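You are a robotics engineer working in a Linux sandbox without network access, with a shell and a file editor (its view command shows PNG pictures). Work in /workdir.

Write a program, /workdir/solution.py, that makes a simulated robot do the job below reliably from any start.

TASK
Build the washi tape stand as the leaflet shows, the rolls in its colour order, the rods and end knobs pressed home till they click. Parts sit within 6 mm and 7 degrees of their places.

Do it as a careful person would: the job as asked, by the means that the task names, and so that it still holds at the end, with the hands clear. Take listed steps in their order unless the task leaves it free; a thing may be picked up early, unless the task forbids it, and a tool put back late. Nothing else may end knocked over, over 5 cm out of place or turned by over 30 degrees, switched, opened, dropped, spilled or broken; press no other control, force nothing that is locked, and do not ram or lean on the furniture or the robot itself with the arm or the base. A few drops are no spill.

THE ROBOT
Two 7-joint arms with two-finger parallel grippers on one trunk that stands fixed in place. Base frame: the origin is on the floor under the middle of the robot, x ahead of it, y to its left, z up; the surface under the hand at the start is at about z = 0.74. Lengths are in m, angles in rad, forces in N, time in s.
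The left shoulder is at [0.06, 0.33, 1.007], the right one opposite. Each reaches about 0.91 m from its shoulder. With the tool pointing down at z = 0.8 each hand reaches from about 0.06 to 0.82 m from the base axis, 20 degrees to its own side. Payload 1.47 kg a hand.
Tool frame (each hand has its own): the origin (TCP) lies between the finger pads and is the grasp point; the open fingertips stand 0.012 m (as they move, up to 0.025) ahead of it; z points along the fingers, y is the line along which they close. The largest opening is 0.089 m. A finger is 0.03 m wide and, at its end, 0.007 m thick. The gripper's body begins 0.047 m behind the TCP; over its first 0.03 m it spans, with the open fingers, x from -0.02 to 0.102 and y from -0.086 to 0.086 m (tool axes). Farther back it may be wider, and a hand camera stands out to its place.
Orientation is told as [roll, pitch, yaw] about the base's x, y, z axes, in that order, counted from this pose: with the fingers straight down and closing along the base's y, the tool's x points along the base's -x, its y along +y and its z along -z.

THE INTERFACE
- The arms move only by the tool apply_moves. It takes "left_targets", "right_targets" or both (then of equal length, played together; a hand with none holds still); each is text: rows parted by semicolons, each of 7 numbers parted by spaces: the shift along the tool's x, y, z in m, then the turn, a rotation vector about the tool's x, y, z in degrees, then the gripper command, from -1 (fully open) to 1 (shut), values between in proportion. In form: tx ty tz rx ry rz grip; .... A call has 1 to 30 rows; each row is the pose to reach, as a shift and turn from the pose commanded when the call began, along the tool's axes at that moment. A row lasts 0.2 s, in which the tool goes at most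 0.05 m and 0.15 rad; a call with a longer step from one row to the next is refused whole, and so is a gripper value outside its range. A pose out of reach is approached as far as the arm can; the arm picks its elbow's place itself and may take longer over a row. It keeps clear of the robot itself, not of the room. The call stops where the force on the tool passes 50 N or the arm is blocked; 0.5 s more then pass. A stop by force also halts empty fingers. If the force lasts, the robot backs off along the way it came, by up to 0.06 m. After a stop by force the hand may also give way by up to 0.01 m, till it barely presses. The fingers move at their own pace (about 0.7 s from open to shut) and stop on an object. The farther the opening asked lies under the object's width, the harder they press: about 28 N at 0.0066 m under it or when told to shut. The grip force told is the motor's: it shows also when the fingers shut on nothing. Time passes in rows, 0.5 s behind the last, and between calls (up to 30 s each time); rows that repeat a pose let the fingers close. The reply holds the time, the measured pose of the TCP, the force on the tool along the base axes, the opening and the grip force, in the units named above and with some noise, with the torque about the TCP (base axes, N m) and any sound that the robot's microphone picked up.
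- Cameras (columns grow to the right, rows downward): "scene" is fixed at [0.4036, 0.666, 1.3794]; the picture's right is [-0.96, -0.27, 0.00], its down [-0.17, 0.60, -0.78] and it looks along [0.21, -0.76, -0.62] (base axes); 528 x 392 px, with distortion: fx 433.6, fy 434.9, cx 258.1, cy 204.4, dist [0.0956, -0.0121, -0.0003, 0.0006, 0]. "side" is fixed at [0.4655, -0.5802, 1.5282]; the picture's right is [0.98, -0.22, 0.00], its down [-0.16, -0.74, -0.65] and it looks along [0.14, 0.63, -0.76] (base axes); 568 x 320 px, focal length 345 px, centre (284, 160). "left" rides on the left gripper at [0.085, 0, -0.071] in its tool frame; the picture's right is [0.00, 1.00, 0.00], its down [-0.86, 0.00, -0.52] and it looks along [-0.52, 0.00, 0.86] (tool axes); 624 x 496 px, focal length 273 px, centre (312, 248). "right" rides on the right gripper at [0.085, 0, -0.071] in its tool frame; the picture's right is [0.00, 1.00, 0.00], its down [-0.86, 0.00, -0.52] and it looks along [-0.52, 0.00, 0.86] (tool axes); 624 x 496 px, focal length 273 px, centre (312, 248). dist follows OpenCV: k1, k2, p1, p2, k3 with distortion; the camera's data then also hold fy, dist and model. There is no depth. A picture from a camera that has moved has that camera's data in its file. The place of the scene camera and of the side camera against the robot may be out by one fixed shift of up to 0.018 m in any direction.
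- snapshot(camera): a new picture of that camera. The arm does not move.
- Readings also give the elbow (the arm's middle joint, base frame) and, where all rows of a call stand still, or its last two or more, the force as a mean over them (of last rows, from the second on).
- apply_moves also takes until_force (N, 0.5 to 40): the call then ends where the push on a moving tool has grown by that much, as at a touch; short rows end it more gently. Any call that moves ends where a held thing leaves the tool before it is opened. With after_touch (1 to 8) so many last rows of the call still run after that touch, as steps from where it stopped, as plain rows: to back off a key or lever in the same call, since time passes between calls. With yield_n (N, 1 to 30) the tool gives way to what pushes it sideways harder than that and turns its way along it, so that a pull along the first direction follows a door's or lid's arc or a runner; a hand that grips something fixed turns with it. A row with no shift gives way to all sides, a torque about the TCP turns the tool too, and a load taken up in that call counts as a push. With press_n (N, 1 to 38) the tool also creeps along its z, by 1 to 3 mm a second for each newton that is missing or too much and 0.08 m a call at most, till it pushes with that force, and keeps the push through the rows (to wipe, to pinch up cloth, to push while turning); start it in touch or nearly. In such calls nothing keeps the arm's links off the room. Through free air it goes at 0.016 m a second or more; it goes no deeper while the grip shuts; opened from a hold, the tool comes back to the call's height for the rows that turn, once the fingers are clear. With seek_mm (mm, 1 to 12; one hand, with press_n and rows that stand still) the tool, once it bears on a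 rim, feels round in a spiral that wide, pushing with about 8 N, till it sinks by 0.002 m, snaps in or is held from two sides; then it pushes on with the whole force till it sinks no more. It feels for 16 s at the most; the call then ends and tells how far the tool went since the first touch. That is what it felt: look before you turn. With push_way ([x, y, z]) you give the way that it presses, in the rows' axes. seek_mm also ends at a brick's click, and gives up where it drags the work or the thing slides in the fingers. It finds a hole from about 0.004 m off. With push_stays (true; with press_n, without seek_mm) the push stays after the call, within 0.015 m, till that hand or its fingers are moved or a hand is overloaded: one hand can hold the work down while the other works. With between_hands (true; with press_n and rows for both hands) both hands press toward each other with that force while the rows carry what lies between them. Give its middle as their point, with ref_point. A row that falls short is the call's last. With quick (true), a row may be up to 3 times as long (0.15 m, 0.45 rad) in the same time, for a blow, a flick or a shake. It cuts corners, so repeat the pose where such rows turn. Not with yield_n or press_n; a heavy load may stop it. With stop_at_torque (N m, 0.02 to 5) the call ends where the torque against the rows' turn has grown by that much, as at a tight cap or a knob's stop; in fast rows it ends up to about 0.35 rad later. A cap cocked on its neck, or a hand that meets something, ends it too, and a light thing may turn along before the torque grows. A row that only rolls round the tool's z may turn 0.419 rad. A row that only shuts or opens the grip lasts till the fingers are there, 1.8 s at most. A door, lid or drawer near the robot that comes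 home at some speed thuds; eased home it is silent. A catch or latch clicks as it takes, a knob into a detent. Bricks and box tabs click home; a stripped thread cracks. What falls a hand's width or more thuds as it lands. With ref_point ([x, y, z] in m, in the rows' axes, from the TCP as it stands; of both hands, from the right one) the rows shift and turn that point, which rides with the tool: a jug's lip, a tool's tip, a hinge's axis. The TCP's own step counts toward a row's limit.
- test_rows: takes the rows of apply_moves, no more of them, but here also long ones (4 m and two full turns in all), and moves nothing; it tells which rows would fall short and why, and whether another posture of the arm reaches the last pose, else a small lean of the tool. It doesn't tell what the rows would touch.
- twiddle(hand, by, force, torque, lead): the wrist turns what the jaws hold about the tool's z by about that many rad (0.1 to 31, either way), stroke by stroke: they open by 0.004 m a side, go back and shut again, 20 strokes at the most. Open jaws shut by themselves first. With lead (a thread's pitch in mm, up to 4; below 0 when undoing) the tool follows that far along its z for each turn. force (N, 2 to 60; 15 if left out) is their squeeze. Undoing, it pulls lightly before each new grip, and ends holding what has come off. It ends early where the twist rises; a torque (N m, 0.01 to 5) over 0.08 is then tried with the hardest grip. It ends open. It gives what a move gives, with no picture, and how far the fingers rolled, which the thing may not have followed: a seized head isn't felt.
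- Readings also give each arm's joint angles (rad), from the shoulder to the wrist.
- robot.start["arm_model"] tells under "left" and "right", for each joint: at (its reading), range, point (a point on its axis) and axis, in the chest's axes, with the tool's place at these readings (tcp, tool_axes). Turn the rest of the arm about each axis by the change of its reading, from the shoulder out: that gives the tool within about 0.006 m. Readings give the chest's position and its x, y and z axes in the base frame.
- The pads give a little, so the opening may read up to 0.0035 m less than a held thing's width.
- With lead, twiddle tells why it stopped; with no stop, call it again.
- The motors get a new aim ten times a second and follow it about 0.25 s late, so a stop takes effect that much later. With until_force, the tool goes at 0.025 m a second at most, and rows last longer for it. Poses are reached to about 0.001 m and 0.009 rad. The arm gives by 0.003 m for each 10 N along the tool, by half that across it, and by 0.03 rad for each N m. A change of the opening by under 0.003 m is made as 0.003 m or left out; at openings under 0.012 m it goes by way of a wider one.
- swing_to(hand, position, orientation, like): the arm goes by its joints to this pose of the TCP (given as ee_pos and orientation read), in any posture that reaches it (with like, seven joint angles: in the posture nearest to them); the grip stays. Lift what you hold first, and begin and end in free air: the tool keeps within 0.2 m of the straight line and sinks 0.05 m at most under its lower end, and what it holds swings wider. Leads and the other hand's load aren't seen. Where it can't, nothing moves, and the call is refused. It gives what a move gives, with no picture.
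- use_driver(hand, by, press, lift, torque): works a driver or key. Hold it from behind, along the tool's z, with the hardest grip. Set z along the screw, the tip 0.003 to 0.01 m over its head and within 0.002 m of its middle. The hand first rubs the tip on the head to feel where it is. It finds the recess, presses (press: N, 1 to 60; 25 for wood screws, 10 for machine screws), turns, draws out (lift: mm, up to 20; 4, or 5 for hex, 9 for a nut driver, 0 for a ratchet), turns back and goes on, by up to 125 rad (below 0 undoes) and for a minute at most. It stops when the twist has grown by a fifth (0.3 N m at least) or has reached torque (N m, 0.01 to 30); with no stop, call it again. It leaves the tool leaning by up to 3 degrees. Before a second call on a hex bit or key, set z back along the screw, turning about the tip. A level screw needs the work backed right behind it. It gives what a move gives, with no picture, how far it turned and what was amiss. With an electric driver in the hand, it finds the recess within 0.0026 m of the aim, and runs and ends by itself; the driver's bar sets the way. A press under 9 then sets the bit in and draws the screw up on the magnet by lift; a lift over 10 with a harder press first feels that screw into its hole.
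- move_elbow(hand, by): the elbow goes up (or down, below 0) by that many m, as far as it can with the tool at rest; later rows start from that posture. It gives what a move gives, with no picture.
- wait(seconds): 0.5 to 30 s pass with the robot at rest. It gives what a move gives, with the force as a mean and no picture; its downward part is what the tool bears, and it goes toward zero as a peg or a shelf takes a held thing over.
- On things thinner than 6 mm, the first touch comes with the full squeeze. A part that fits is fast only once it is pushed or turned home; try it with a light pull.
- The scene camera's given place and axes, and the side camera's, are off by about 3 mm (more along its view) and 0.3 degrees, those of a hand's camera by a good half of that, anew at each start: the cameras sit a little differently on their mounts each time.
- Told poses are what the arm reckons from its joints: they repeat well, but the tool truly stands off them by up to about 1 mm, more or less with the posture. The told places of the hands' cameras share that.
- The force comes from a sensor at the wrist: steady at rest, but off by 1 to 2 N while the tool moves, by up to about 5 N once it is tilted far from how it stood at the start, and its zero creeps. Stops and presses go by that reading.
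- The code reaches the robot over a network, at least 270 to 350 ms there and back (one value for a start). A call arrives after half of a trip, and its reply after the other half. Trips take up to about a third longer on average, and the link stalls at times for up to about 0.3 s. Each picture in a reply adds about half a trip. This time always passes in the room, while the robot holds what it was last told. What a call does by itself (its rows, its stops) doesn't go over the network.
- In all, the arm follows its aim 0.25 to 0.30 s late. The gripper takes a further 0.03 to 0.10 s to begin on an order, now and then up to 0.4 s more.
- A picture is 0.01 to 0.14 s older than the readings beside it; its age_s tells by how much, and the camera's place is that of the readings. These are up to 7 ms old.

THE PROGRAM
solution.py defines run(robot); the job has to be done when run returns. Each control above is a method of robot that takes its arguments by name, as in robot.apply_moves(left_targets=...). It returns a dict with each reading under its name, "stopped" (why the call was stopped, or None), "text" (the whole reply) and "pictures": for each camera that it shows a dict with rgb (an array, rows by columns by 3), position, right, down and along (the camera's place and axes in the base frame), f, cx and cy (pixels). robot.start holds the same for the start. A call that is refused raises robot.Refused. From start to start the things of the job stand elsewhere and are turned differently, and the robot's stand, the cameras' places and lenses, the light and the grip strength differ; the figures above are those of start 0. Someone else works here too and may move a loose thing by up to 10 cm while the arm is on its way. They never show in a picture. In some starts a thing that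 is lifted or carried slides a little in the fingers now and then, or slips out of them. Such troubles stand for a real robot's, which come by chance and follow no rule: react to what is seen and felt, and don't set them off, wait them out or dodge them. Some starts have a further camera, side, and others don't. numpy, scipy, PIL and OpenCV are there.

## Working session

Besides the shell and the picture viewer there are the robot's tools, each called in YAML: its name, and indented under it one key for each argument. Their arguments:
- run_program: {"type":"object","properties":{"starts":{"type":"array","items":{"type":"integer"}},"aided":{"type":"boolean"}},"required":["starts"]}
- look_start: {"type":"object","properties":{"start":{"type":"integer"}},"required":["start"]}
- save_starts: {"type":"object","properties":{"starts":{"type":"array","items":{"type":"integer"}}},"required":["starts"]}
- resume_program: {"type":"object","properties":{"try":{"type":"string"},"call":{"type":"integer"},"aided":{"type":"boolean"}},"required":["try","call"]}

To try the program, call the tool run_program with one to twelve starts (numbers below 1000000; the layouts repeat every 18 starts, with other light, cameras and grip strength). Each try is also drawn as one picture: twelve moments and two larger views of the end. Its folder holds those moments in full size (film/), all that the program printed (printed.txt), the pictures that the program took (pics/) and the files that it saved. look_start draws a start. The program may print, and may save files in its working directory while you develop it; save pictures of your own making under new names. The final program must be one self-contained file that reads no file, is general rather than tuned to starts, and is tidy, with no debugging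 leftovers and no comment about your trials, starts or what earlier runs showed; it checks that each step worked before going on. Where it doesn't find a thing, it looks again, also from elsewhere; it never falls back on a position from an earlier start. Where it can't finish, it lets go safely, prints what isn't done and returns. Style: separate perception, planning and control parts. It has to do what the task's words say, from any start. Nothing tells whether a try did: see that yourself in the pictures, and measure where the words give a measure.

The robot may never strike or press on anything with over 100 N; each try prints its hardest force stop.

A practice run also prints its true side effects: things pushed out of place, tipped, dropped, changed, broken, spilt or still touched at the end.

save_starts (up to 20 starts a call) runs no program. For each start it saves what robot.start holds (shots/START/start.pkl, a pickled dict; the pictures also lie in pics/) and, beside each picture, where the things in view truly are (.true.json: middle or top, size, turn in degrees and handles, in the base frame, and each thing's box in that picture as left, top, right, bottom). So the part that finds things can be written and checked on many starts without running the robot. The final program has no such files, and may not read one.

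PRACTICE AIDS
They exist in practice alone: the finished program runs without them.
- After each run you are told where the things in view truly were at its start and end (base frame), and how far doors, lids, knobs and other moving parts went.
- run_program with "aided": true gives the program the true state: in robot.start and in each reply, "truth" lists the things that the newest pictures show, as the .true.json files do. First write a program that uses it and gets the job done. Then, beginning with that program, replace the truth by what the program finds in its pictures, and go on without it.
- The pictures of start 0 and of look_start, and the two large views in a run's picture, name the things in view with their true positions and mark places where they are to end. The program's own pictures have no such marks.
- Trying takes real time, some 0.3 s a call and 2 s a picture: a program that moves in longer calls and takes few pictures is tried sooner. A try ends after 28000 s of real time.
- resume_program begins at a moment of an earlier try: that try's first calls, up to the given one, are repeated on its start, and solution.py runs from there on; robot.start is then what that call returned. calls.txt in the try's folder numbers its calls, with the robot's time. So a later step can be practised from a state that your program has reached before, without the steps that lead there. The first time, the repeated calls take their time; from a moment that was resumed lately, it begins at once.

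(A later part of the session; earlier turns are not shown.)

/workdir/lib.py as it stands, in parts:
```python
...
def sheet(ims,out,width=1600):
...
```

run_program:
  starts: [136,137,138,139,140,141,142,143,144,145,146,147]
  aided: false

```text
start 136: the program ran to its end; ended at 884 s after 425 calls; force stops 0; side effects: none; picture: runs/030_start136/film.png
truly, at the start (base frame, m): upright middle [0.305, 0.001, 0.757], turned -90.0 degrees; washi roll middle [0.507, -0.335, 0.755], turned -162.0 degrees; washi roll middle [0.432, 0.126, 0.756], turned 145.0 degrees; washi roll middle [0.414, -0.274, 0.756], turned 1.0 degrees; washi roll middle [0.48, -0.135, 0.756], turned 90.0 degrees; washi roll middle [0.27, -0.13, 0.756], turned -98.0 degrees; washi roll middle [0.38, 0.21, 0.756], turned 10.0 degrees; washi roll middle [0.527, -0.217, 0.756], turned -166.0 degrees; washi roll middle [0.396, -0.14, 0.756], turned -30.0 degrees; washi roll middle [0.307, -0.329, 0.756], turned 141.0 degrees; long rod middle [0.48, 0.25, 0.809], turned 90.0 degrees; end knob middle [0.295, 0.23, 0.757], turned 90.0 degrees; short rod middle [0.53, 0.076, 0.761], turned 75.0 degrees; end knob middle [0.295, 0.155, 0.757], turned 90.0 degrees; stand base middle [0.45, 0.0, 0.764], turned -90.0 degrees; project board middle [0.39, 0.0, 0.752], turned -90.0 degrees
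truly, at the end (base frame, m): upright middle [0.45, 0.051, 0.832], turned 91.0 degrees; washi roll middle [0.45, 0.034, 0.815], turned 180.0 degrees; washi roll middle [0.45, 0.019, 0.815], turned -4.0 degrees; washi roll middle [0.45, 0.004, 0.815], turned -180.0 degrees; washi roll middle [0.45, -0.011, 0.814], turned 176.0 degrees; washi roll middle [0.45, -0.026, 0.814], turned 0.0 degrees; washi roll middle [0.45, -0.041, 0.814], turned 174.0 degrees; washi roll middle [0.45, 0.032, 0.88], turned -180.0 degrees; washi roll middle [0.45, 0.017, 0.88], turned -179.0 degrees; washi roll middle [0.45, 0.002, 0.88], turned -179.0 degrees; long rod middle [0.45, -0.002, 0.815], turned 1.0 degrees; end knob middle [0.45, -0.014, 0.88], turned 176.0 degrees; short rod middle [0.45, 0.02, 0.881], turned -178.0 degrees; end knob middle [0.45, -0.058, 0.814], turned 0.0 degrees; dabber middle [0.495, -0.555, 0.774], turned 90.0 degrees; paint middle [0.57, -0.605, 0.765], turned -90.0 degrees
The stand is built.

start 137: the program ran to its end; ended at 834 s after 436 calls; force stops 0; side effects: none; picture: runs/030_start137/film.png
truly, at the start (base frame, m): upright middle [0.355, 0.051, 0.757], turned -90.0 degrees; washi roll middle [0.517, -0.322, 0.747], turned -127.0 degrees; washi roll middle [0.436, 0.171, 0.756], turned -6.0 degrees; washi roll middle [0.433, -0.289, 0.754], turned -92.0 degrees; washi roll middle [0.53, -0.085, 0.756], turned 90.0 degrees; washi roll middle [0.334, -0.242, 0.756], turned 4.0 degrees; washi roll middle [0.281, 0.3, 0.754], turned -116.0 degrees; washi roll middle [0.459, -0.162, 0.756], turned -169.0 degrees; washi roll middle [0.346, -0.073, 0.756], turned 167.0 degrees; washi roll middle [0.287, 0.053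, 0.756], turned 79.0 degrees; long rod middle [0.53, 0.3, 0.809], turned 90.0 degrees; end knob middle [0.369, 0.265, 0.757], turned -172.0 degrees; short rod middle [0.566, 0.257, 0.761], turned 15.0 degrees; end knob middle [0.359, 0.165, 0.757], turned 18.0 degrees; stand base middle [0.5, 0.05, 0.764], turned -90.0 degrees; project board middle [0.44, 0.05, 0.752], turned -90.0 degrees
truly, at the end (base frame, m): upright middle [0.497, 0.1, 0.832], turned 90.0 degrees; washi roll middle [0.497, 0.085, 0.815], turned 176.0 degrees; washi roll middle [0.497, 0.07, 0.815], turned 176.0 degrees; washi roll middle [0.497, 0.055, 0.815], turned 4.0 degrees; washi roll middle [0.497, 0.04, 0.814], turned 77.0 degrees; washi roll middle [0.497, 0.025, 0.814], turned 0.0 degrees; washi roll middle [0.497, 0.01, 0.814], turned 0.0 degrees; washi roll middle [0.497, 0.082, 0.88], turned 0.0 degrees; washi roll middle [0.497, 0.067, 0.88], turned 1.0 degrees; washi roll middle [0.497, 0.052, 0.88], turned -180.0 degrees; long rod middle [0.497, 0.048, 0.815], turned 1.0 degrees; end knob middle [0.497, -0.008, 0.814], turned -3.0 degrees; short rod middle [0.497, 0.069, 0.881], turned -1.0 degrees; end knob middle [0.497, 0.036, 0.88], turned 8.0 degrees; dabber middle [0.545, -0.505, 0.774], turned 90.0 degrees; paint middle [0.62, -0.555, 0.765], turned -90.0 degrees
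The stand is built.

start 138: the program ran to its end; ended at 925 s after 459 calls; force stops 0; side effects: none; picture: runs/030_start138/film.png
truly, at the start (base frame, m): upright middle [0.305, 0.001, 0.757], turned -90.0 degrees; washi roll middle [0.476, -0.344, 0.753], turned 149.0 degrees; washi roll middle [0.536, 0.112, 0.756], turned 94.0 degrees; washi roll middle [0.374, -0.284, 0.756], turned -152.0 degrees; washi roll middle [0.297, -0.135, 0.756], turned -139.0 degrees; washi roll middle [0.513, -0.129, 0.756], turned 45.0 degrees; washi roll middle [0.418, 0.233, 0.756], turned 105.0 degrees; washi roll middle [0.443, -0.218, 0.756], turned 7.0 degrees; washi roll middle [0.231, -0.248, 0.754], turned -52.0 degrees; washi roll middle [0.429, -0.126, 0.756], turned 115.0 degrees; long rod middle [0.48, 0.25, 0.809], turned 90.0 degrees; end knob middle [0.295, 0.23, 0.757], turned 90.0 degrees; short rod middle [0.53, 0.199, 0.761], turned -90.0 degrees; end knob middle [0.295, 0.155, 0.757], turned 90.0 degrees; stand base middle [0.45, 0.0, 0.764], turned -90.0 degrees; project board middle [0.39, 0.0, 0.752], turned -90.0 degrees
truly, at the end (base frame, m): upright middle [0.449, 0.05, 0.832], turned 90.0 degrees; washi roll middle [0.449, 0.032, 0.815], turned -179.0 degrees; washi roll middle [0.449, 0.017, 0.815], turned -1.0 degrees; washi roll middle [0.449, 0.002, 0.815], turned 0.0 degrees; washi roll middle [0.45, -0.013, 0.814], turned 0.0 degrees; washi roll middle [0.45, -0.028, 0.814], turned 180.0 degrees; washi roll middle [0.45, -0.043, 0.814], turned 0.0 degrees; washi roll middle [0.45, 0.031, 0.88], turned -180.0 degrees; washi roll middle [0.45, 0.016, 0.88], turned 2.0 degrees; washi roll middle [0.45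, 0.001, 0.88], turned 6.0 degrees; long rod middle [0.45, -0.003, 0.815], turned 1.0 degrees; end knob middle [0.45, -0.015, 0.88], turned 177.0 degrees; short rod middle [0.449, 0.019, 0.881], turned -4.0 degrees; end knob middle [0.45, -0.059, 0.814], turned 1.0 degrees; dabber middle [0.495, -0.555, 0.774], turned 90.0 degrees; paint middle [0.57, -0.605, 0.765], turned -90.0 degrees
blue: the blue slipped out of the fingers
teal: the teal slipped out of the fingers
The stand is built.

start 139: the program ran to its end; ended at 803 s after 423 calls; force stops 0; side effects: none; picture: runs/030_start139/film.png
truly, at the start (base frame, m): upright middle [0.405, 0.11, 0.757], turned -86.0 degrees; washi roll middle [0.433, -0.286, 0.747], turned -138.0 degrees; washi roll middle [0.415, 0.264, 0.756], turned 68.0 degrees; washi roll middle [0.491, -0.179, 0.756], turned -6.0 degrees; washi roll middle [0.53, -0.035, 0.756], turned 90.0 degrees; washi roll middle [0.599, -0.183, 0.754], turned -25.0 degrees; washi roll middle [0.301, 0.334, 0.756], turned -136.0 degrees; washi roll middle [0.388, -0.019, 0.756], turned -37.0 degrees; washi roll middle [0.287, 0.123, 0.756], turned -56.0 degrees; washi roll middle [0.404, -0.191, 0.756], turned -112.0 degrees; long rod middle [0.53, 0.35, 0.809], turned 90.0 degrees; end knob middle [0.365, 0.337, 0.757], turned 86.0 degrees; short rod middle [0.451, -0.014, 0.761], turned 29.0 degrees; end knob middle [0.345, 0.255, 0.757], turned 90.0 degrees; project board middle [0.44, 0.1, 0.752], turned -90.0 degrees; stand base middle [0.5, 0.1, 0.764], turned -90.0 degrees
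truly, at the end (base frame, m): upright middle [0.497, 0.151, 0.832], turned 90.0 degrees; washi roll middle [0.497, 0.134, 0.815], turned 179.0 degrees; washi roll middle [0.497, 0.119, 0.815], turned 2.0 degrees; washi roll middle [0.497, 0.104, 0.815], turned -179.0 degrees; washi roll middle [0.497, 0.089, 0.814], turned 42.0 degrees; washi roll middle [0.497, 0.074, 0.814], turned 180.0 degrees; washi roll middle [0.497, 0.059, 0.814], turned 0.0 degrees; washi roll middle [0.497, 0.132, 0.88], turned 16.0 degrees; washi roll middle [0.498, 0.117, 0.88], turned -1.0 degrees; washi roll middle [0.497, 0.102, 0.88], turned 179.0 degrees; long rod middle [0.497, 0.099, 0.815], turned 1.0 degrees; end knob middle [0.497, 0.086, 0.88], turned 170.0 degrees; short rod middle [0.497, 0.12, 0.881], turned -2.0 degrees; end knob middle [0.498, 0.043, 0.814], turned 176.0 degrees; dabber middle [0.545, -0.455, 0.774], turned 90.0 degrees
The stand is built.

start 140: the program ran to its end; ended at 1059 s after 519 calls; force stops 0; side effects: none; picture: runs/030_start140/film.png
truly, at the start (base frame, m): upright middle [0.355, 0.101, 0.757], turned -90.0 degrees; washi roll middle [0.557, -0.238, 0.754], turned 120.0 degrees; washi roll middle [0.282, 0.233, 0.754], turned 112.0 degrees; washi roll middle [0.444, -0.225, 0.756], turned -4.0 degrees; washi roll middle [0.533, -0.075, 0.756], turned 37.0 degrees; washi roll middle [0.518, 0.243, 0.756], turned -84.0 degrees; washi roll middle [0.601, 0.415, 0.754], turned 151.0 degrees; washi roll middle [0.325, -0.21, 0.756], turned -120.0 degrees; washi roll middle [0.411, -0.116, 0.756], turned -74.0 degrees; washi roll middle [0.527, -0.146, 0.756], turned 95.0 degrees; long rod middle [0.53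, 0.35, 0.809], turned 90.0 degrees; end knob middle [0.345, 0.33, 0.757], turned 90.0 degrees; short rod middle [0.61, 0.248, 0.752], turned -19.0 degrees; end knob middle [0.345, 0.255, 0.757], turned 90.0 degrees; stand base middle [0.5, 0.1, 0.764], turned -90.0 degrees; project board middle [0.44, 0.1, 0.752], turned -90.0 degrees
truly, at the end (base frame, m): upright middle [0.498, 0.149, 0.832], turned 85.0 degrees; washi roll middle [0.498, 0.133, 0.815], turned -178.0 degrees; washi roll middle [0.499, 0.118, 0.815], turned 179.0 degrees; washi roll middle [0.499, 0.103, 0.815], turned 1.0 degrees; washi roll middle [0.499, 0.088, 0.814], turned 179.0 degrees; washi roll middle [0.499, 0.073, 0.814], turned -179.0 degrees; washi roll middle [0.499, 0.058, 0.814], turned 1.0 degrees; washi roll middle [0.498, 0.131, 0.88], turned 180.0 degrees; washi roll middle [0.498, 0.116, 0.88], turned 176.0 degrees; washi roll middle [0.499, 0.1, 0.88], turned -2.0 degrees; long rod middle [0.499, 0.096, 0.815], turned 1.0 degrees; end knob middle [0.499, 0.084, 0.88], turned 177.0 degrees; short rod middle [0.498, 0.118, 0.881], turned 179.0 degrees; end knob middle [0.499, 0.04, 0.814], turned 177.0 degrees; dabber middle [0.545, -0.455, 0.774], turned 90.0 degrees
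upright: the right hand has no room
upright: it cannot be set in as it is held
The stand is built.

start 141: the program ran to its end; ended at 931 s after 458 calls; force stops 0; side effects: none; picture: runs/030_start141/film.png
truly, at the start (base frame, m): upright middle [0.355, 0.074, 0.757], turned -91.0 degrees; washi roll middle [0.465, -0.165, 0.756], turned 144.0 degrees; washi roll middle [0.43, 0.285, 0.756], turned 50.0 degrees; washi roll middle [0.559, -0.231, 0.747], turned 151.0 degrees; washi roll middle [0.416, -0.083, 0.756], turned 33.0 degrees; washi roll middle [0.28, 0.303, 0.754], turned 34.0 degrees; washi roll middle [0.449, 0.401, 0.756], turned -167.0 degrees; washi roll middle [0.575, -0.092, 0.756], turned 35.0 degrees; washi roll middle [0.295, 0.21, 0.756], turned 86.0 degrees; washi roll middle [0.345, -0.062, 0.756], turned -167.0 degrees; long rod middle [0.53, 0.4, 0.809], turned 90.0 degrees; end knob middle [0.345, 0.38, 0.757], turned 90.0 degrees; short rod middle [0.57, 0.456, 0.761], turned -60.0 degrees; end knob middle [0.345, 0.305, 0.757], turned 90.0 degrees; stand base middle [0.5, 0.15, 0.764], turned -90.0 degrees; project board middle [0.44, 0.15, 0.752], turned -90.0 degrees
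truly, at the end (base frame, m): upright middle [0.501, 0.201, 0.832], turned 90.0 degrees; washi roll middle [0.501, 0.184, 0.815], turned -178.0 degrees; washi roll middle [0.501, 0.169, 0.815], turned 4.0 degrees; washi roll middle [0.501, 0.154, 0.815], turned -178.0 degrees; washi roll middle [0.502, 0.139, 0.814], turned -179.0 degrees; washi roll middle [0.502, 0.124, 0.814], turned -179.0 degrees; washi roll middle [0.502, 0.109, 0.814], turned -1.0 degrees; washi roll middle [0.501, 0.183, 0.88], turned 1.0 degrees; washi roll middle [0.501, 0.168, 0.88], turned 179.0 degrees; washi roll middle [0.501, 0.153, 0.88], turned -179.0 degrees; long rod middle [0.502, 0.149, 0.815], turned 1.0 degrees; end knob middle [0.502, 0.137, 0.88], turned 177.0 degrees; short rod middle [0.501, 0.17, 0.881], turned -177.0 degrees; end knob middle [0.502, 0.093, 0.814], turned 176.0 degrees; dabber middle [0.545, -0.405, 0.774], turned 90.0 degrees
The stand is built.

start 142: the program ran to its end; ended at 906 s after 453 calls; force stops 0; side effects: none; picture: runs/030_start142/film.png
truly, at the start (base frame, m): upright middle [0.308, -0.012, 0.757], turned 5.0 degrees; washi roll middle [0.376, -0.378, 0.747], turned -177.0 degrees; washi roll middle [0.38, 0.135, 0.756], turned 50.0 degrees; washi roll middle [0.39, -0.285, 0.756], turned -70.0 degrees; washi roll middle [0.528, -0.3, 0.756], turned 179.0 degrees; washi roll middle [0.258, 0.077, 0.756], turned -53.0 degrees; washi roll middle [0.229, 0.277, 0.754], turned -34.0 degrees; washi roll middle [0.253, -0.299, 0.756], turned 113.0 degrees; washi roll middle [0.23, -0.092, 0.754], turned -11.0 degrees; washi roll middle [0.39, -0.21, 0.756], turned -110.0 degrees; long rod middle [0.48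, 0.25, 0.809], turned 90.0 degrees; end knob middle [0.307, 0.215, 0.757], turned 109.0 degrees; short rod middle [0.527, 0.232, 0.761], turned 119.0 degrees; end knob middle [0.295, 0.155, 0.757], turned 90.0 degrees; stand base middle [0.45, 0.0, 0.764], turned -90.0 degrees; project board middle [0.39, 0.0, 0.752], turned -90.0 degrees
truly, at the end (base frame, m): upright middle [0.449, 0.05, 0.832], turned 82.0 degrees; washi roll middle [0.45, 0.034, 0.815], turned 180.0 degrees; washi roll middle [0.45, 0.019, 0.815], turned 2.0 degrees; washi roll middle [0.45, 0.004, 0.815], turned -176.0 degrees; washi roll middle [0.45, -0.011, 0.814], turned 0.0 degrees; washi roll middle [0.45, -0.027, 0.814], turned -20.0 degrees; washi roll middle [0.45, -0.042, 0.814], turned -12.0 degrees; washi roll middle [0.449, 0.032, 0.88], turned -178.0 degrees; washi roll middle [0.45, 0.017, 0.88], turned -7.0 degrees; washi roll middle [0.45, 0.001, 0.88], turned 180.0 degrees; long rod middle [0.45, -0.003, 0.815], turned 1.0 degrees; end knob middle [0.45, -0.015, 0.88], turned 5.0 degrees; short rod middle [0.449, 0.019, 0.881], turned -177.0 degrees; end knob middle [0.45, -0.059, 0.814], turned 1.0 degrees; dabber middle [0.495, -0.555, 0.774], turned 90.0 degrees; paint middle [0.57, -0.605, 0.765], turned -90.0 degrees
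The stand is built.

start 143: the program ran to its end; ended at 902 s after 458 calls; force stops 0; side effects: none; picture: runs/030_start143/film.png
truly, at the start (base frame, m): upright middle [0.425, 0.153, 0.757], turned -177.0 degrees; washi roll middle [0.617, -0.194, 0.753], turned -139.0 degrees; washi roll middle [0.419, 0.354, 0.756], turned 17.0 degrees; washi roll middle [0.54, -0.135, 0.756], turned -70.0 degrees; washi roll middle [0.679, -0.066, 0.756], turned 142.0 degrees; washi roll middle [0.618, 0.026, 0.756], turned -61.0 degrees; washi roll middle [0.378, 0.444, 0.753], turned 148.0 degrees; washi roll middle [0.436, -0.187, 0.755], turned -179.0 degrees; washi roll middle [0.412, -0.002, 0.756], turned 151.0 degrees; washi roll middle [0.487, -0.021, 0.756], turned 80.0 degrees; long rod middle [0.63, 0.4, 0.809], turned 90.0 degrees; end knob middle [0.524, 0.397, 0.757], turned -43.0 degrees; short rod middle [0.687, 0.287, 0.761], turned 13.0 degrees; end knob middle [0.438, 0.286, 0.757], turned -174.0 degrees; stand base middle [0.6, 0.15, 0.764], turned -90.0 degrees; project board middle [0.54, 0.15, 0.752], turned -90.0 degrees
truly, at the end (base frame, m): upright middle [0.601, 0.2, 0.832], turned 91.0 degrees; washi roll middle [0.602, 0.184, 0.815], turned 180.0 degrees; washi roll middle [0.601, 0.169, 0.815], turned -180.0 degrees; washi roll middle [0.601, 0.154, 0.815], turned -173.0 degrees; washi roll middle [0.601, 0.139, 0.814], turned -13.0 degrees; washi roll middle [0.601, 0.124, 0.814], turned -178.0 degrees; washi roll middle [0.601, 0.109, 0.814], turned 2.0 degrees; washi roll middle [0.601, 0.181, 0.88], turned 180.0 degrees; washi roll middle [0.602, 0.166, 0.88], turned -12.0 degrees; washi roll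 middle [0.601, 0.151, 0.88], turned -1.0 degrees; long rod middle [0.601, 0.148, 0.815], turned -1.0 degrees; end knob middle [0.601, 0.091, 0.814], turned 180.0 degrees; short rod middle [0.601, 0.169, 0.881], turned -178.0 degrees; end knob middle [0.601, 0.135, 0.88], turned 0.0 degrees
The stand is built.

start 144: the program ran to its end; ended at 879 s after 456 calls; force stops 0; side effects: none; picture: runs/030_start144/film.png
truly, at the start (base frame, m): upright middle [0.555, 0.051, 0.757], turned -90.0 degrees; washi roll middle [0.753, -0.242, 0.756], turned -41.0 degrees; washi roll middle [0.668, 0.193, 0.756], turned -13.0 degrees; washi roll middle [0.661, -0.32, 0.747], turned 7.0 degrees; washi roll middle [0.738, -0.114, 0.756], turned -99.0 degrees; washi roll middle [0.507, -0.197, 0.756], turned -27.0 degrees; washi roll middle [0.625, 0.295, 0.756], turned -3.0 degrees; washi roll middle [0.53, -0.278, 0.756], turned 133.0 degrees; washi roll middle [0.494, -0.124, 0.756], turned 165.0 degrees; washi roll middle [0.606, -0.161, 0.756], turned -132.0 degrees; long rod middle [0.73, 0.3, 0.809], turned 90.0 degrees; end knob middle [0.56, 0.289, 0.757], turned -22.0 degrees; short rod middle [0.751, 0.167, 0.761], turned 149.0 degrees; end knob middle [0.545, 0.205, 0.757], turned 90.0 degrees
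truly, at the end (base frame, m): upright middle [0.696, 0.1, 0.832], turned 90.0 degrees; washi roll middle [0.696, 0.085, 0.815], turned 6.0 degrees; washi roll middle [0.696, 0.07, 0.815], turned 176.0 degrees; washi roll middle [0.697, 0.055, 0.815], turned 1.0 degrees; washi roll middle [0.697, 0.04, 0.814], turned -159.0 degrees; washi roll middle [0.697, 0.025, 0.814], turned -178.0 degrees; washi roll middle [0.697, 0.009, 0.814], turned 180.0 degrees; washi roll middle [0.696, 0.081, 0.88], turned -177.0 degrees; washi roll middle [0.697, 0.066, 0.88], turned -178.0 degrees; washi roll middle [0.697, 0.051, 0.88], turned -180.0 degrees; long rod middle [0.697, 0.047, 0.815], turned -1.0 degrees; end knob middle [0.697, 0.035, 0.88], turned -179.0 degrees; short rod middle [0.696, 0.069, 0.881], turned -5.0 degrees; end knob middle [0.698, -0.009, 0.814], turned 1.0 degrees
The stand is built.

start 145: the program ran to its end; ended at 928 s after 451 calls; force stops 0; side effects: none; picture: runs/030_start145/film.png
truly, at the start (base frame, m): upright middle [0.348, 0.102, 0.757], turned 96.0 degrees; washi roll middle [0.403, -0.245, 0.753], turned -68.0 degrees; washi roll middle [0.408, 0.232, 0.756], turned 129.0 degrees; washi roll middle [0.501, -0.277, 0.747], turned -101.0 degrees; washi roll middle [0.537, 0.091, 0.756], turned -178.0 degrees; washi roll middle [0.499, -0.024, 0.756], turned -105.0 degrees; washi roll middle [0.412, 0.344, 0.756], turned 175.0 degrees; washi roll middle [0.531, -0.106, 0.756], turned -76.0 degrees; washi roll middle [0.302, -0.04, 0.756], turned -36.0 degrees; washi roll middle [0.426, -0.099, 0.756], turned -137.0 degrees; long rod middle [0.48, 0.35, 0.809], turned 90.0 degrees; end knob middle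 [0.287, 0.307, 0.757], turned 75.0 degrees; short rod middle [0.478, 0.24, 0.761], turned 163.0 degrees; end knob middle [0.301, 0.227, 0.757], turned -76.0 degrees; stand base middle [0.45, 0.1, 0.764], turned -90.0 degrees; project board middle [0.39, 0.1, 0.752], turned -90.0 degrees
truly, at the end (base frame, m): upright middle [0.45, 0.149, 0.832], turned 90.0 degrees; washi roll middle [0.45, 0.134, 0.815], turned 2.0 degrees; washi roll middle [0.45, 0.119, 0.815], turned 0.0 degrees; washi roll middle [0.45, 0.104, 0.815], turned 178.0 degrees; washi roll middle [0.45, 0.089, 0.814], turned -78.0 degrees; washi roll middle [0.45, 0.074, 0.814], turned -2.0 degrees; washi roll middle [0.45, 0.059, 0.814], turned -1.0 degrees; washi roll middle [0.45, 0.132, 0.88], turned 179.0 degrees; washi roll middle [0.45, 0.117, 0.88], turned 33.0 degrees; washi roll middle [0.45, 0.102, 0.88], turned 0.0 degrees; long rod middle [0.45, 0.097, 0.815], turned 1.0 degrees; end knob middle [0.45, 0.084, 0.88], turned 178.0 degrees; short rod middle [0.45, 0.118, 0.881], turned -1.0 degrees; end knob middle [0.45, 0.04, 0.814], turned -16.0 degrees; dabber middle [0.495, -0.455, 0.774], turned 90.0 degrees; paint middle [0.57, -0.505, 0.765], turned -90.0 degrees
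The stand is built.

start 146: the program ran to its end; ended at 853 s after 437 calls; force stops 0; side effects: none; picture: runs/030_start146/film.png
truly, at the start (base frame, m): upright middle [0.377, 0.044, 0.757], turned 120.0 degrees; washi roll middle [0.597, -0.228, 0.756], turned -179.0 degrees; washi roll middle [0.48, 0.235, 0.756], turned 50.0 degrees; washi roll middle [0.49, -0.185, 0.756], turned -70.0 degrees; washi roll middle [0.65, -0.156, 0.754], turned 177.0 degrees; washi roll middle [0.482, -0.067, 0.756], turned 25.0 degrees; washi roll middle [0.466, 0.319, 0.756], turned 30.0 degrees; washi roll middle [0.581, -0.071, 0.756], turned -100.0 degrees; washi roll middle [0.398, -0.176, 0.756], turned -13.0 degrees; washi roll middle [0.329, -0.122, 0.754], turned 178.0 degrees; long rod middle [0.58, 0.35, 0.809], turned 90.0 degrees; end knob middle [0.395, 0.33, 0.757], turned 90.0 degrees; short rod middle [0.647, 0.414, 0.759], turned 9.0 degrees; end knob middle [0.372, 0.229, 0.757], turned -18.0 degrees; stand base middle [0.55, 0.1, 0.764], turned -90.0 degrees; project board middle [0.49, 0.1, 0.752], turned -90.0 degrees
truly, at the end (base frame, m): upright middle [0.548, 0.149, 0.832], turned 91.0 degrees; washi roll middle [0.549, 0.133, 0.815], turned -179.0 degrees; washi roll middle [0.548, 0.118, 0.815], turned 2.0 degrees; washi roll middle [0.549, 0.103, 0.815], turned -130.0 degrees; washi roll middle [0.549, 0.088, 0.814], turned -1.0 degrees; washi roll middle [0.549, 0.072, 0.814], turned 0.0 degrees; washi roll middle [0.549, 0.057, 0.814], turned 138.0 degrees; washi roll middle [0.549, 0.13, 0.88], turned -9.0 degrees; washi roll middle [0.549, 0.115, 0.88], turned -179.0 degrees; washi roll middle [0.549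, 0.1, 0.88], turned 4.0 degrees; long rod middle [0.549, 0.096, 0.815], turned 1.0 degrees; end knob middle [0.549, 0.084, 0.88], turned 177.0 degrees; short rod middle [0.549, 0.118, 0.881], turned 2.0 degrees; end knob middle [0.549, 0.04, 0.814], turned -179.0 degrees; dabber middle [0.595, -0.455, 0.774], turned 90.0 degrees
The stand is built.

start 147: the program ran to its end; ended at 861 s after 438 calls; force stops 0; side effects: none; picture: runs/030_start147/film.png
truly, at the start (base frame, m): upright middle [0.4, 0.074, 0.757], turned -145.0 degrees; washi roll middle [0.567, -0.215, 0.756], turned -124.0 degrees; washi roll middle [0.461, 0.207, 0.756], turned 3.0 degrees; washi roll middle [0.493, -0.238, 0.754], turned -91.0 degrees; washi roll middle [0.623, -0.119, 0.756], turned 48.0 degrees; washi roll middle [0.622, -0.033, 0.756], turned 40.0 degrees; washi roll middle [0.335, 0.408, 0.755], turned -157.0 degrees; washi roll middle [0.363, -0.026, 0.756], turned -2.0 degrees; washi roll middle [0.352, -0.112, 0.756], turned 98.0 degrees; washi roll middle [0.35, -0.193, 0.756], turned -35.0 degrees; long rod middle [0.58, 0.35, 0.809], turned 90.0 degrees; end knob middle [0.395, 0.33, 0.757], turned 90.0 degrees; short rod middle [0.632, 0.213, 0.761], turned -56.0 degrees; end knob middle [0.36, 0.25, 0.757], turned -58.0 degrees; stand base middle [0.55, 0.1, 0.764], turned -90.0 degrees; project board middle [0.49, 0.1, 0.752], turned -90.0 degrees
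truly, at the end (base frame, m): upright middle [0.548, 0.15, 0.832], turned 91.0 degrees; washi roll middle [0.548, 0.134, 0.815], turned 180.0 degrees; washi roll middle [0.548, 0.119, 0.815], turned 111.0 degrees; washi roll middle [0.548, 0.104, 0.815], turned 111.0 degrees; washi roll middle [0.549, 0.089, 0.814], turned 0.0 degrees; washi roll middle [0.549, 0.074, 0.814], turned 179.0 degrees; washi roll middle [0.549, 0.058, 0.814], turned 1.0 degrees; washi roll middle [0.548, 0.131, 0.88], turned 1.0 degrees; washi roll middle [0.548, 0.116, 0.88], turned -11.0 degrees; washi roll middle [0.548, 0.101, 0.88], turned 2.0 degrees; long rod middle [0.548, 0.097, 0.815], turned 1.0 degrees; end knob middle [0.549, 0.085, 0.88], turned 177.0 degrees; short rod middle [0.548, 0.118, 0.881], turned -148.0 degrees; end knob middle [0.549, 0.041, 0.814], turned -168.0 degrees; dabber middle [0.595, -0.455, 0.774], turned 90.0 degrees
The stand is built.
```

View /workdir/runs/030_start138/film.png

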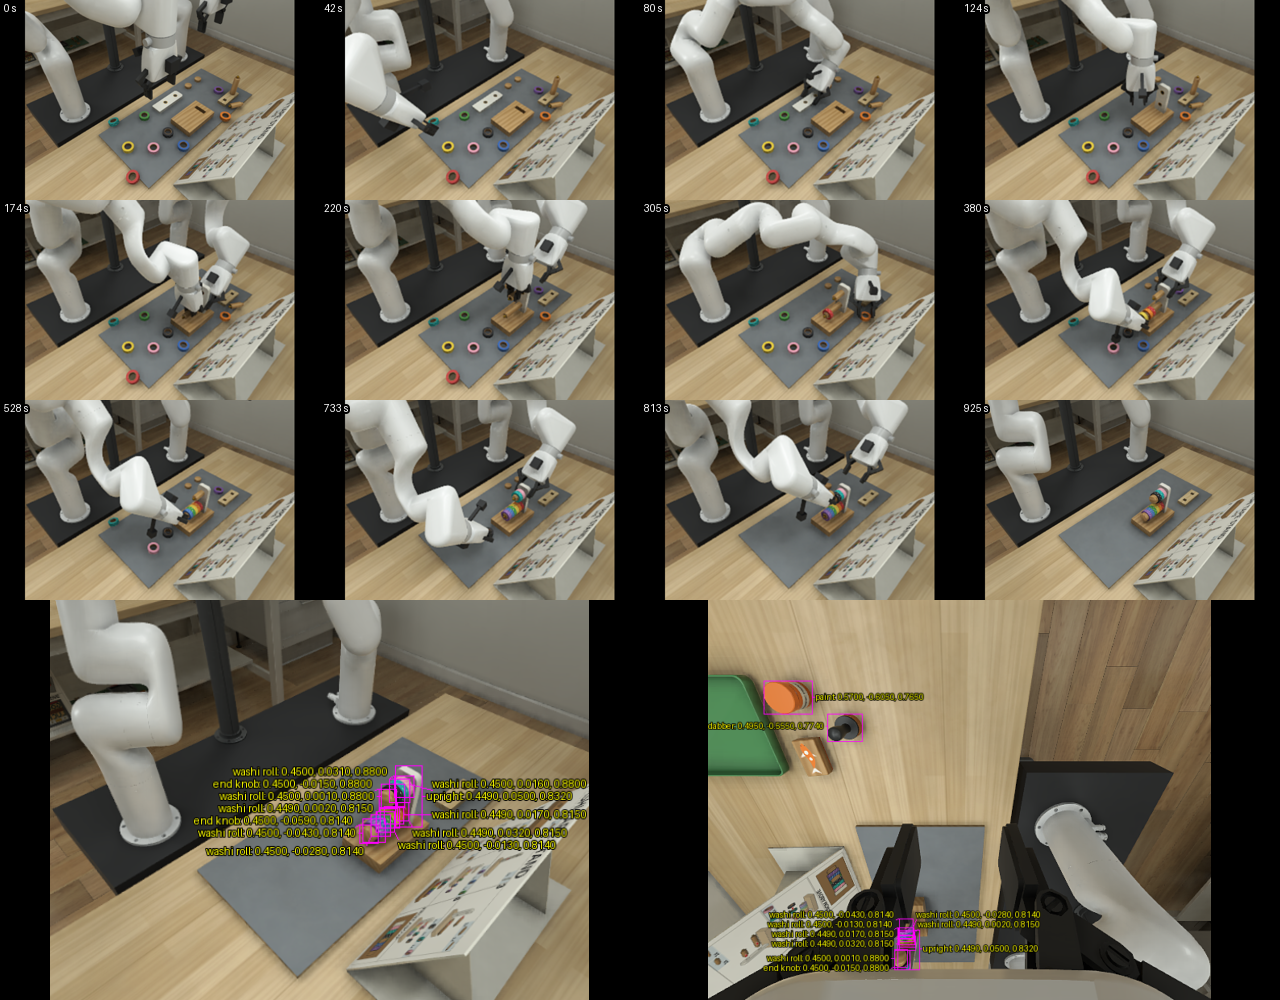

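View /workdir/runs/030_start142/film.png

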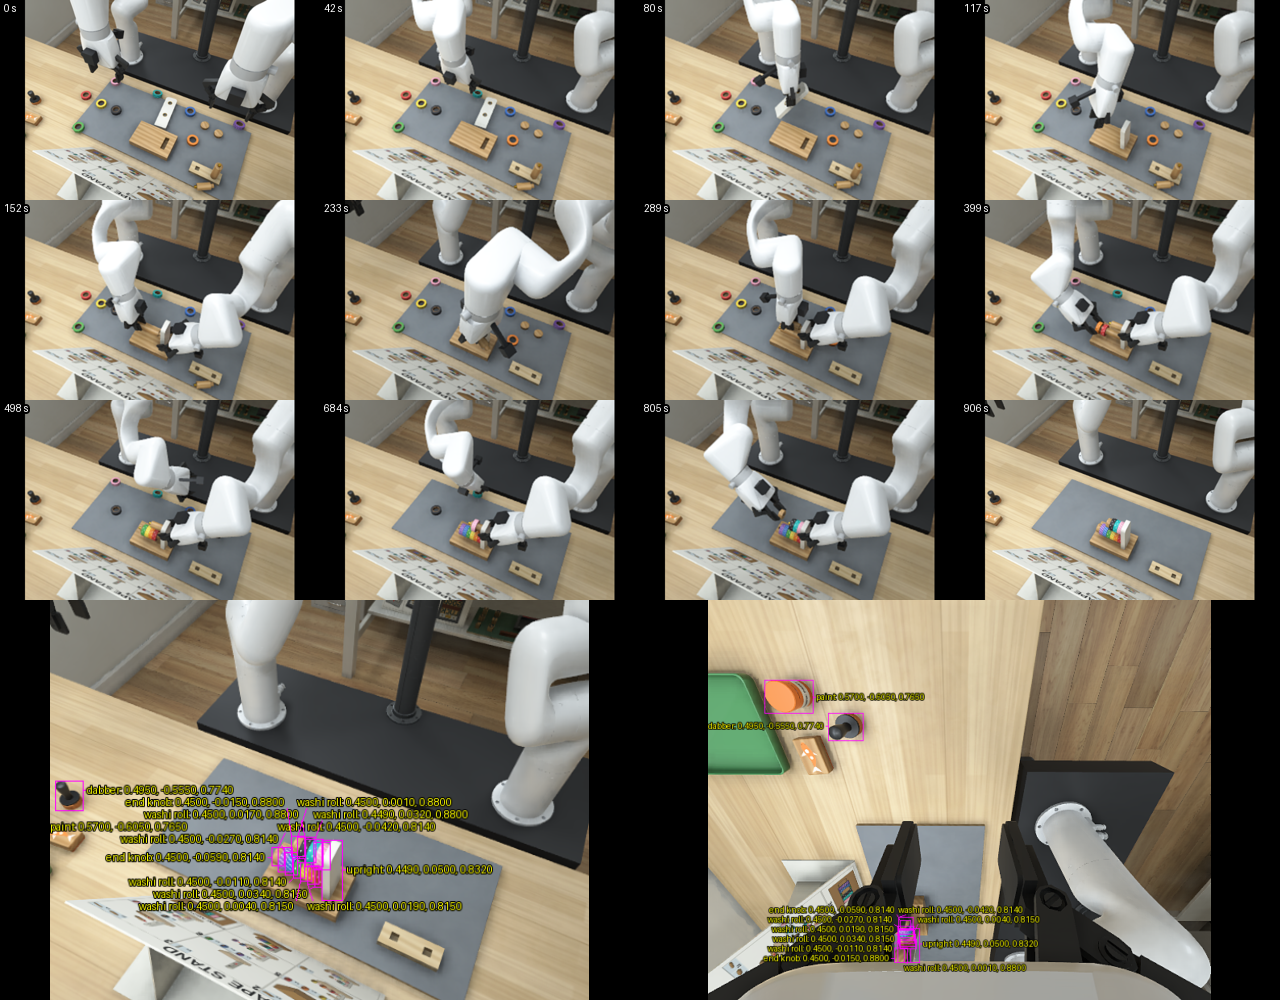

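```bash
cd /workdir && md5sum solution.py runs/030_start136/solution.py; head -c 900 runs/030_start138/calls.txt; echo; for d in runs/030_*; do echo $d snaps $(grep -ci "snap[^s]" $d/calls.txt) thuds $(grep -ci thud $d/calls.txt) "|" $(tr '\n' ';' < $d/printed.txt); done; ls runs/030_start142/film
```

```text
b16b7d44cb15fc510be1ace46dc17890  solution.py
b16b7d44cb15fc510be1ace46dc17890  runs/030_start136/solution.py
1 1.4 s apply_moves
2 3.3 s apply_moves
3 4.6 s wait
4 5.0 s snapshot
5 6.5 s wait
6 6.8 s snapshot
7 10.1 s apply_moves
8 13.2 s apply_moves
9 14.6 s wait
10 14.9 s snapshot
11 16.5 s wait
12 16.8 s snapshot
13 25.4 s swing_to
14 28.3 s swing_to
15 31.4 s swing_to
16 32.7 s wait
17 33.1 s snapshot
18 35.5 s swing_to
19 36.8 s wait
20 37.2 s snapshot
21 40.0 s swing_to
22 42.0 s swing_to
23 43.3 s wait
24 43.6 s snapshot
25 47.3 s swing_to
26 48.7 s wait
27 49.0 s snapshot
28 65.2 s apply_moves
29 69.4 s swing_to
30 73.3 s swing_to
31 74.7 s wait
32 75.1 s snapshot
33 80.0 s apply_moves
34 81.8 s apply_moves
35 84.0 s apply_moves
36 86.8 s swing_to
37 88.5 s swing_to
38 89.8 s wait
39 90.2 s snapshot
40 92.3 s apply_moves
41 93.4 s apply_moves
42 94.5 s apply_moves
43 95.7 s apply_moves
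44 96.8 s apply_moves
45 97.9 s apply_moves
46 99.0 s apply_moves
47 100.1 s apply_moves
48 101.2 s ap
runs/030_start136 snaps 0 thuds 0 | The stand is built.;
runs/030_start137 snaps 0 thuds 0 | The stand is built.;
runs/030_start138 snaps 0 thuds 0 | blue: the blue slipped out of the fingers;teal: the teal slipped out of the fingers;The stand is built.;
runs/030_start139 snaps 0 thuds 0 | The stand is built.;
runs/030_start140 snaps 0 thuds 0 | upright: the right hand has no room;upright: it cannot be set in as it is held;The stand is built.;
runs/030_start141 snaps 0 thuds 0 | The stand is built.;
runs/030_start142 snaps 0 thuds 0 | The stand is built.;
runs/030_start143 snaps 0 thuds 0 | The stand is built.;
runs/030_start144 snaps 0 thuds 0 | The stand is built.;
runs/030_start145 snaps 0 thuds 0 | The stand is built.;
runs/030_start146 snaps 0 thuds 0 | The stand is built.;
runs/030_start147 snaps 0 thuds 0 | The stand is built.;
00_0s.png
01_42s.png
02_80s.png
03_117s.png
04_152s.png
05_233s.png
06_289s.png
07_399s.png
08_498s.png
09_684s.png
10_805s.png
11_906s.png
```

```bash
cd /workdir && cat > t52.py <<'E'
from lib import *
import os
ims=[]
for d in sorted(glob.glob('runs/030_*')):
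    im=cv2.imread(sorted(glob.glob(d+'/film/*.png'))[-1]); hsv=cv2.cvtColor(im,cv2.COLOR_BGR2HSV)
    m=((hsv[...,0]>120)&(hsv[...,0]<145)&(hsv[...,1]>70)&(hsv[...,2]>60)).astype(np.float32); m=cv2.GaussianBlur(m,(0,0),5)
    y,x=np.unravel_index(m.argmax(),m.shape); r=im.shape[1]//8
    c=cv2.getRectSubPix(im,(2*r,2*r),(float(x),float(y-r/6))); c=cv2.resize(c,(400,400),interpolation=cv2.INTER_CUBIC); cv2.putText(c,d[-3:],(4,20),0,0.7,(0,0,255),2); ims.append(c)
sheet(ims,'v/a.png',width=1600)
fs=sorted(glob.glob('runs/030_start140/pics/*_right.png'))[5:11]; print(fs)
out=[]
for f in fs:
    c=cv2.resize(cv2.imread(f),None,fx=.8,fy=.8); cv2.putText(c,os.path.basename(f),(4,20),0,0.7,(0,0,255),2); out.append(c)
sheet(out,'v/b.png',width=1600)
E
OMP_NUM_THREADS=1 python3 t52.py
```

```text
['runs/030_start140/pics/066_right.png', 'runs/030_start140/pics/076_right.png', 'runs/030_start140/pics/079_right.png', 'runs/030_start140/pics/092_right.png', 'runs/030_start140/pics/098_right.png', 'runs/030_start140/pics/102_right.png']
```

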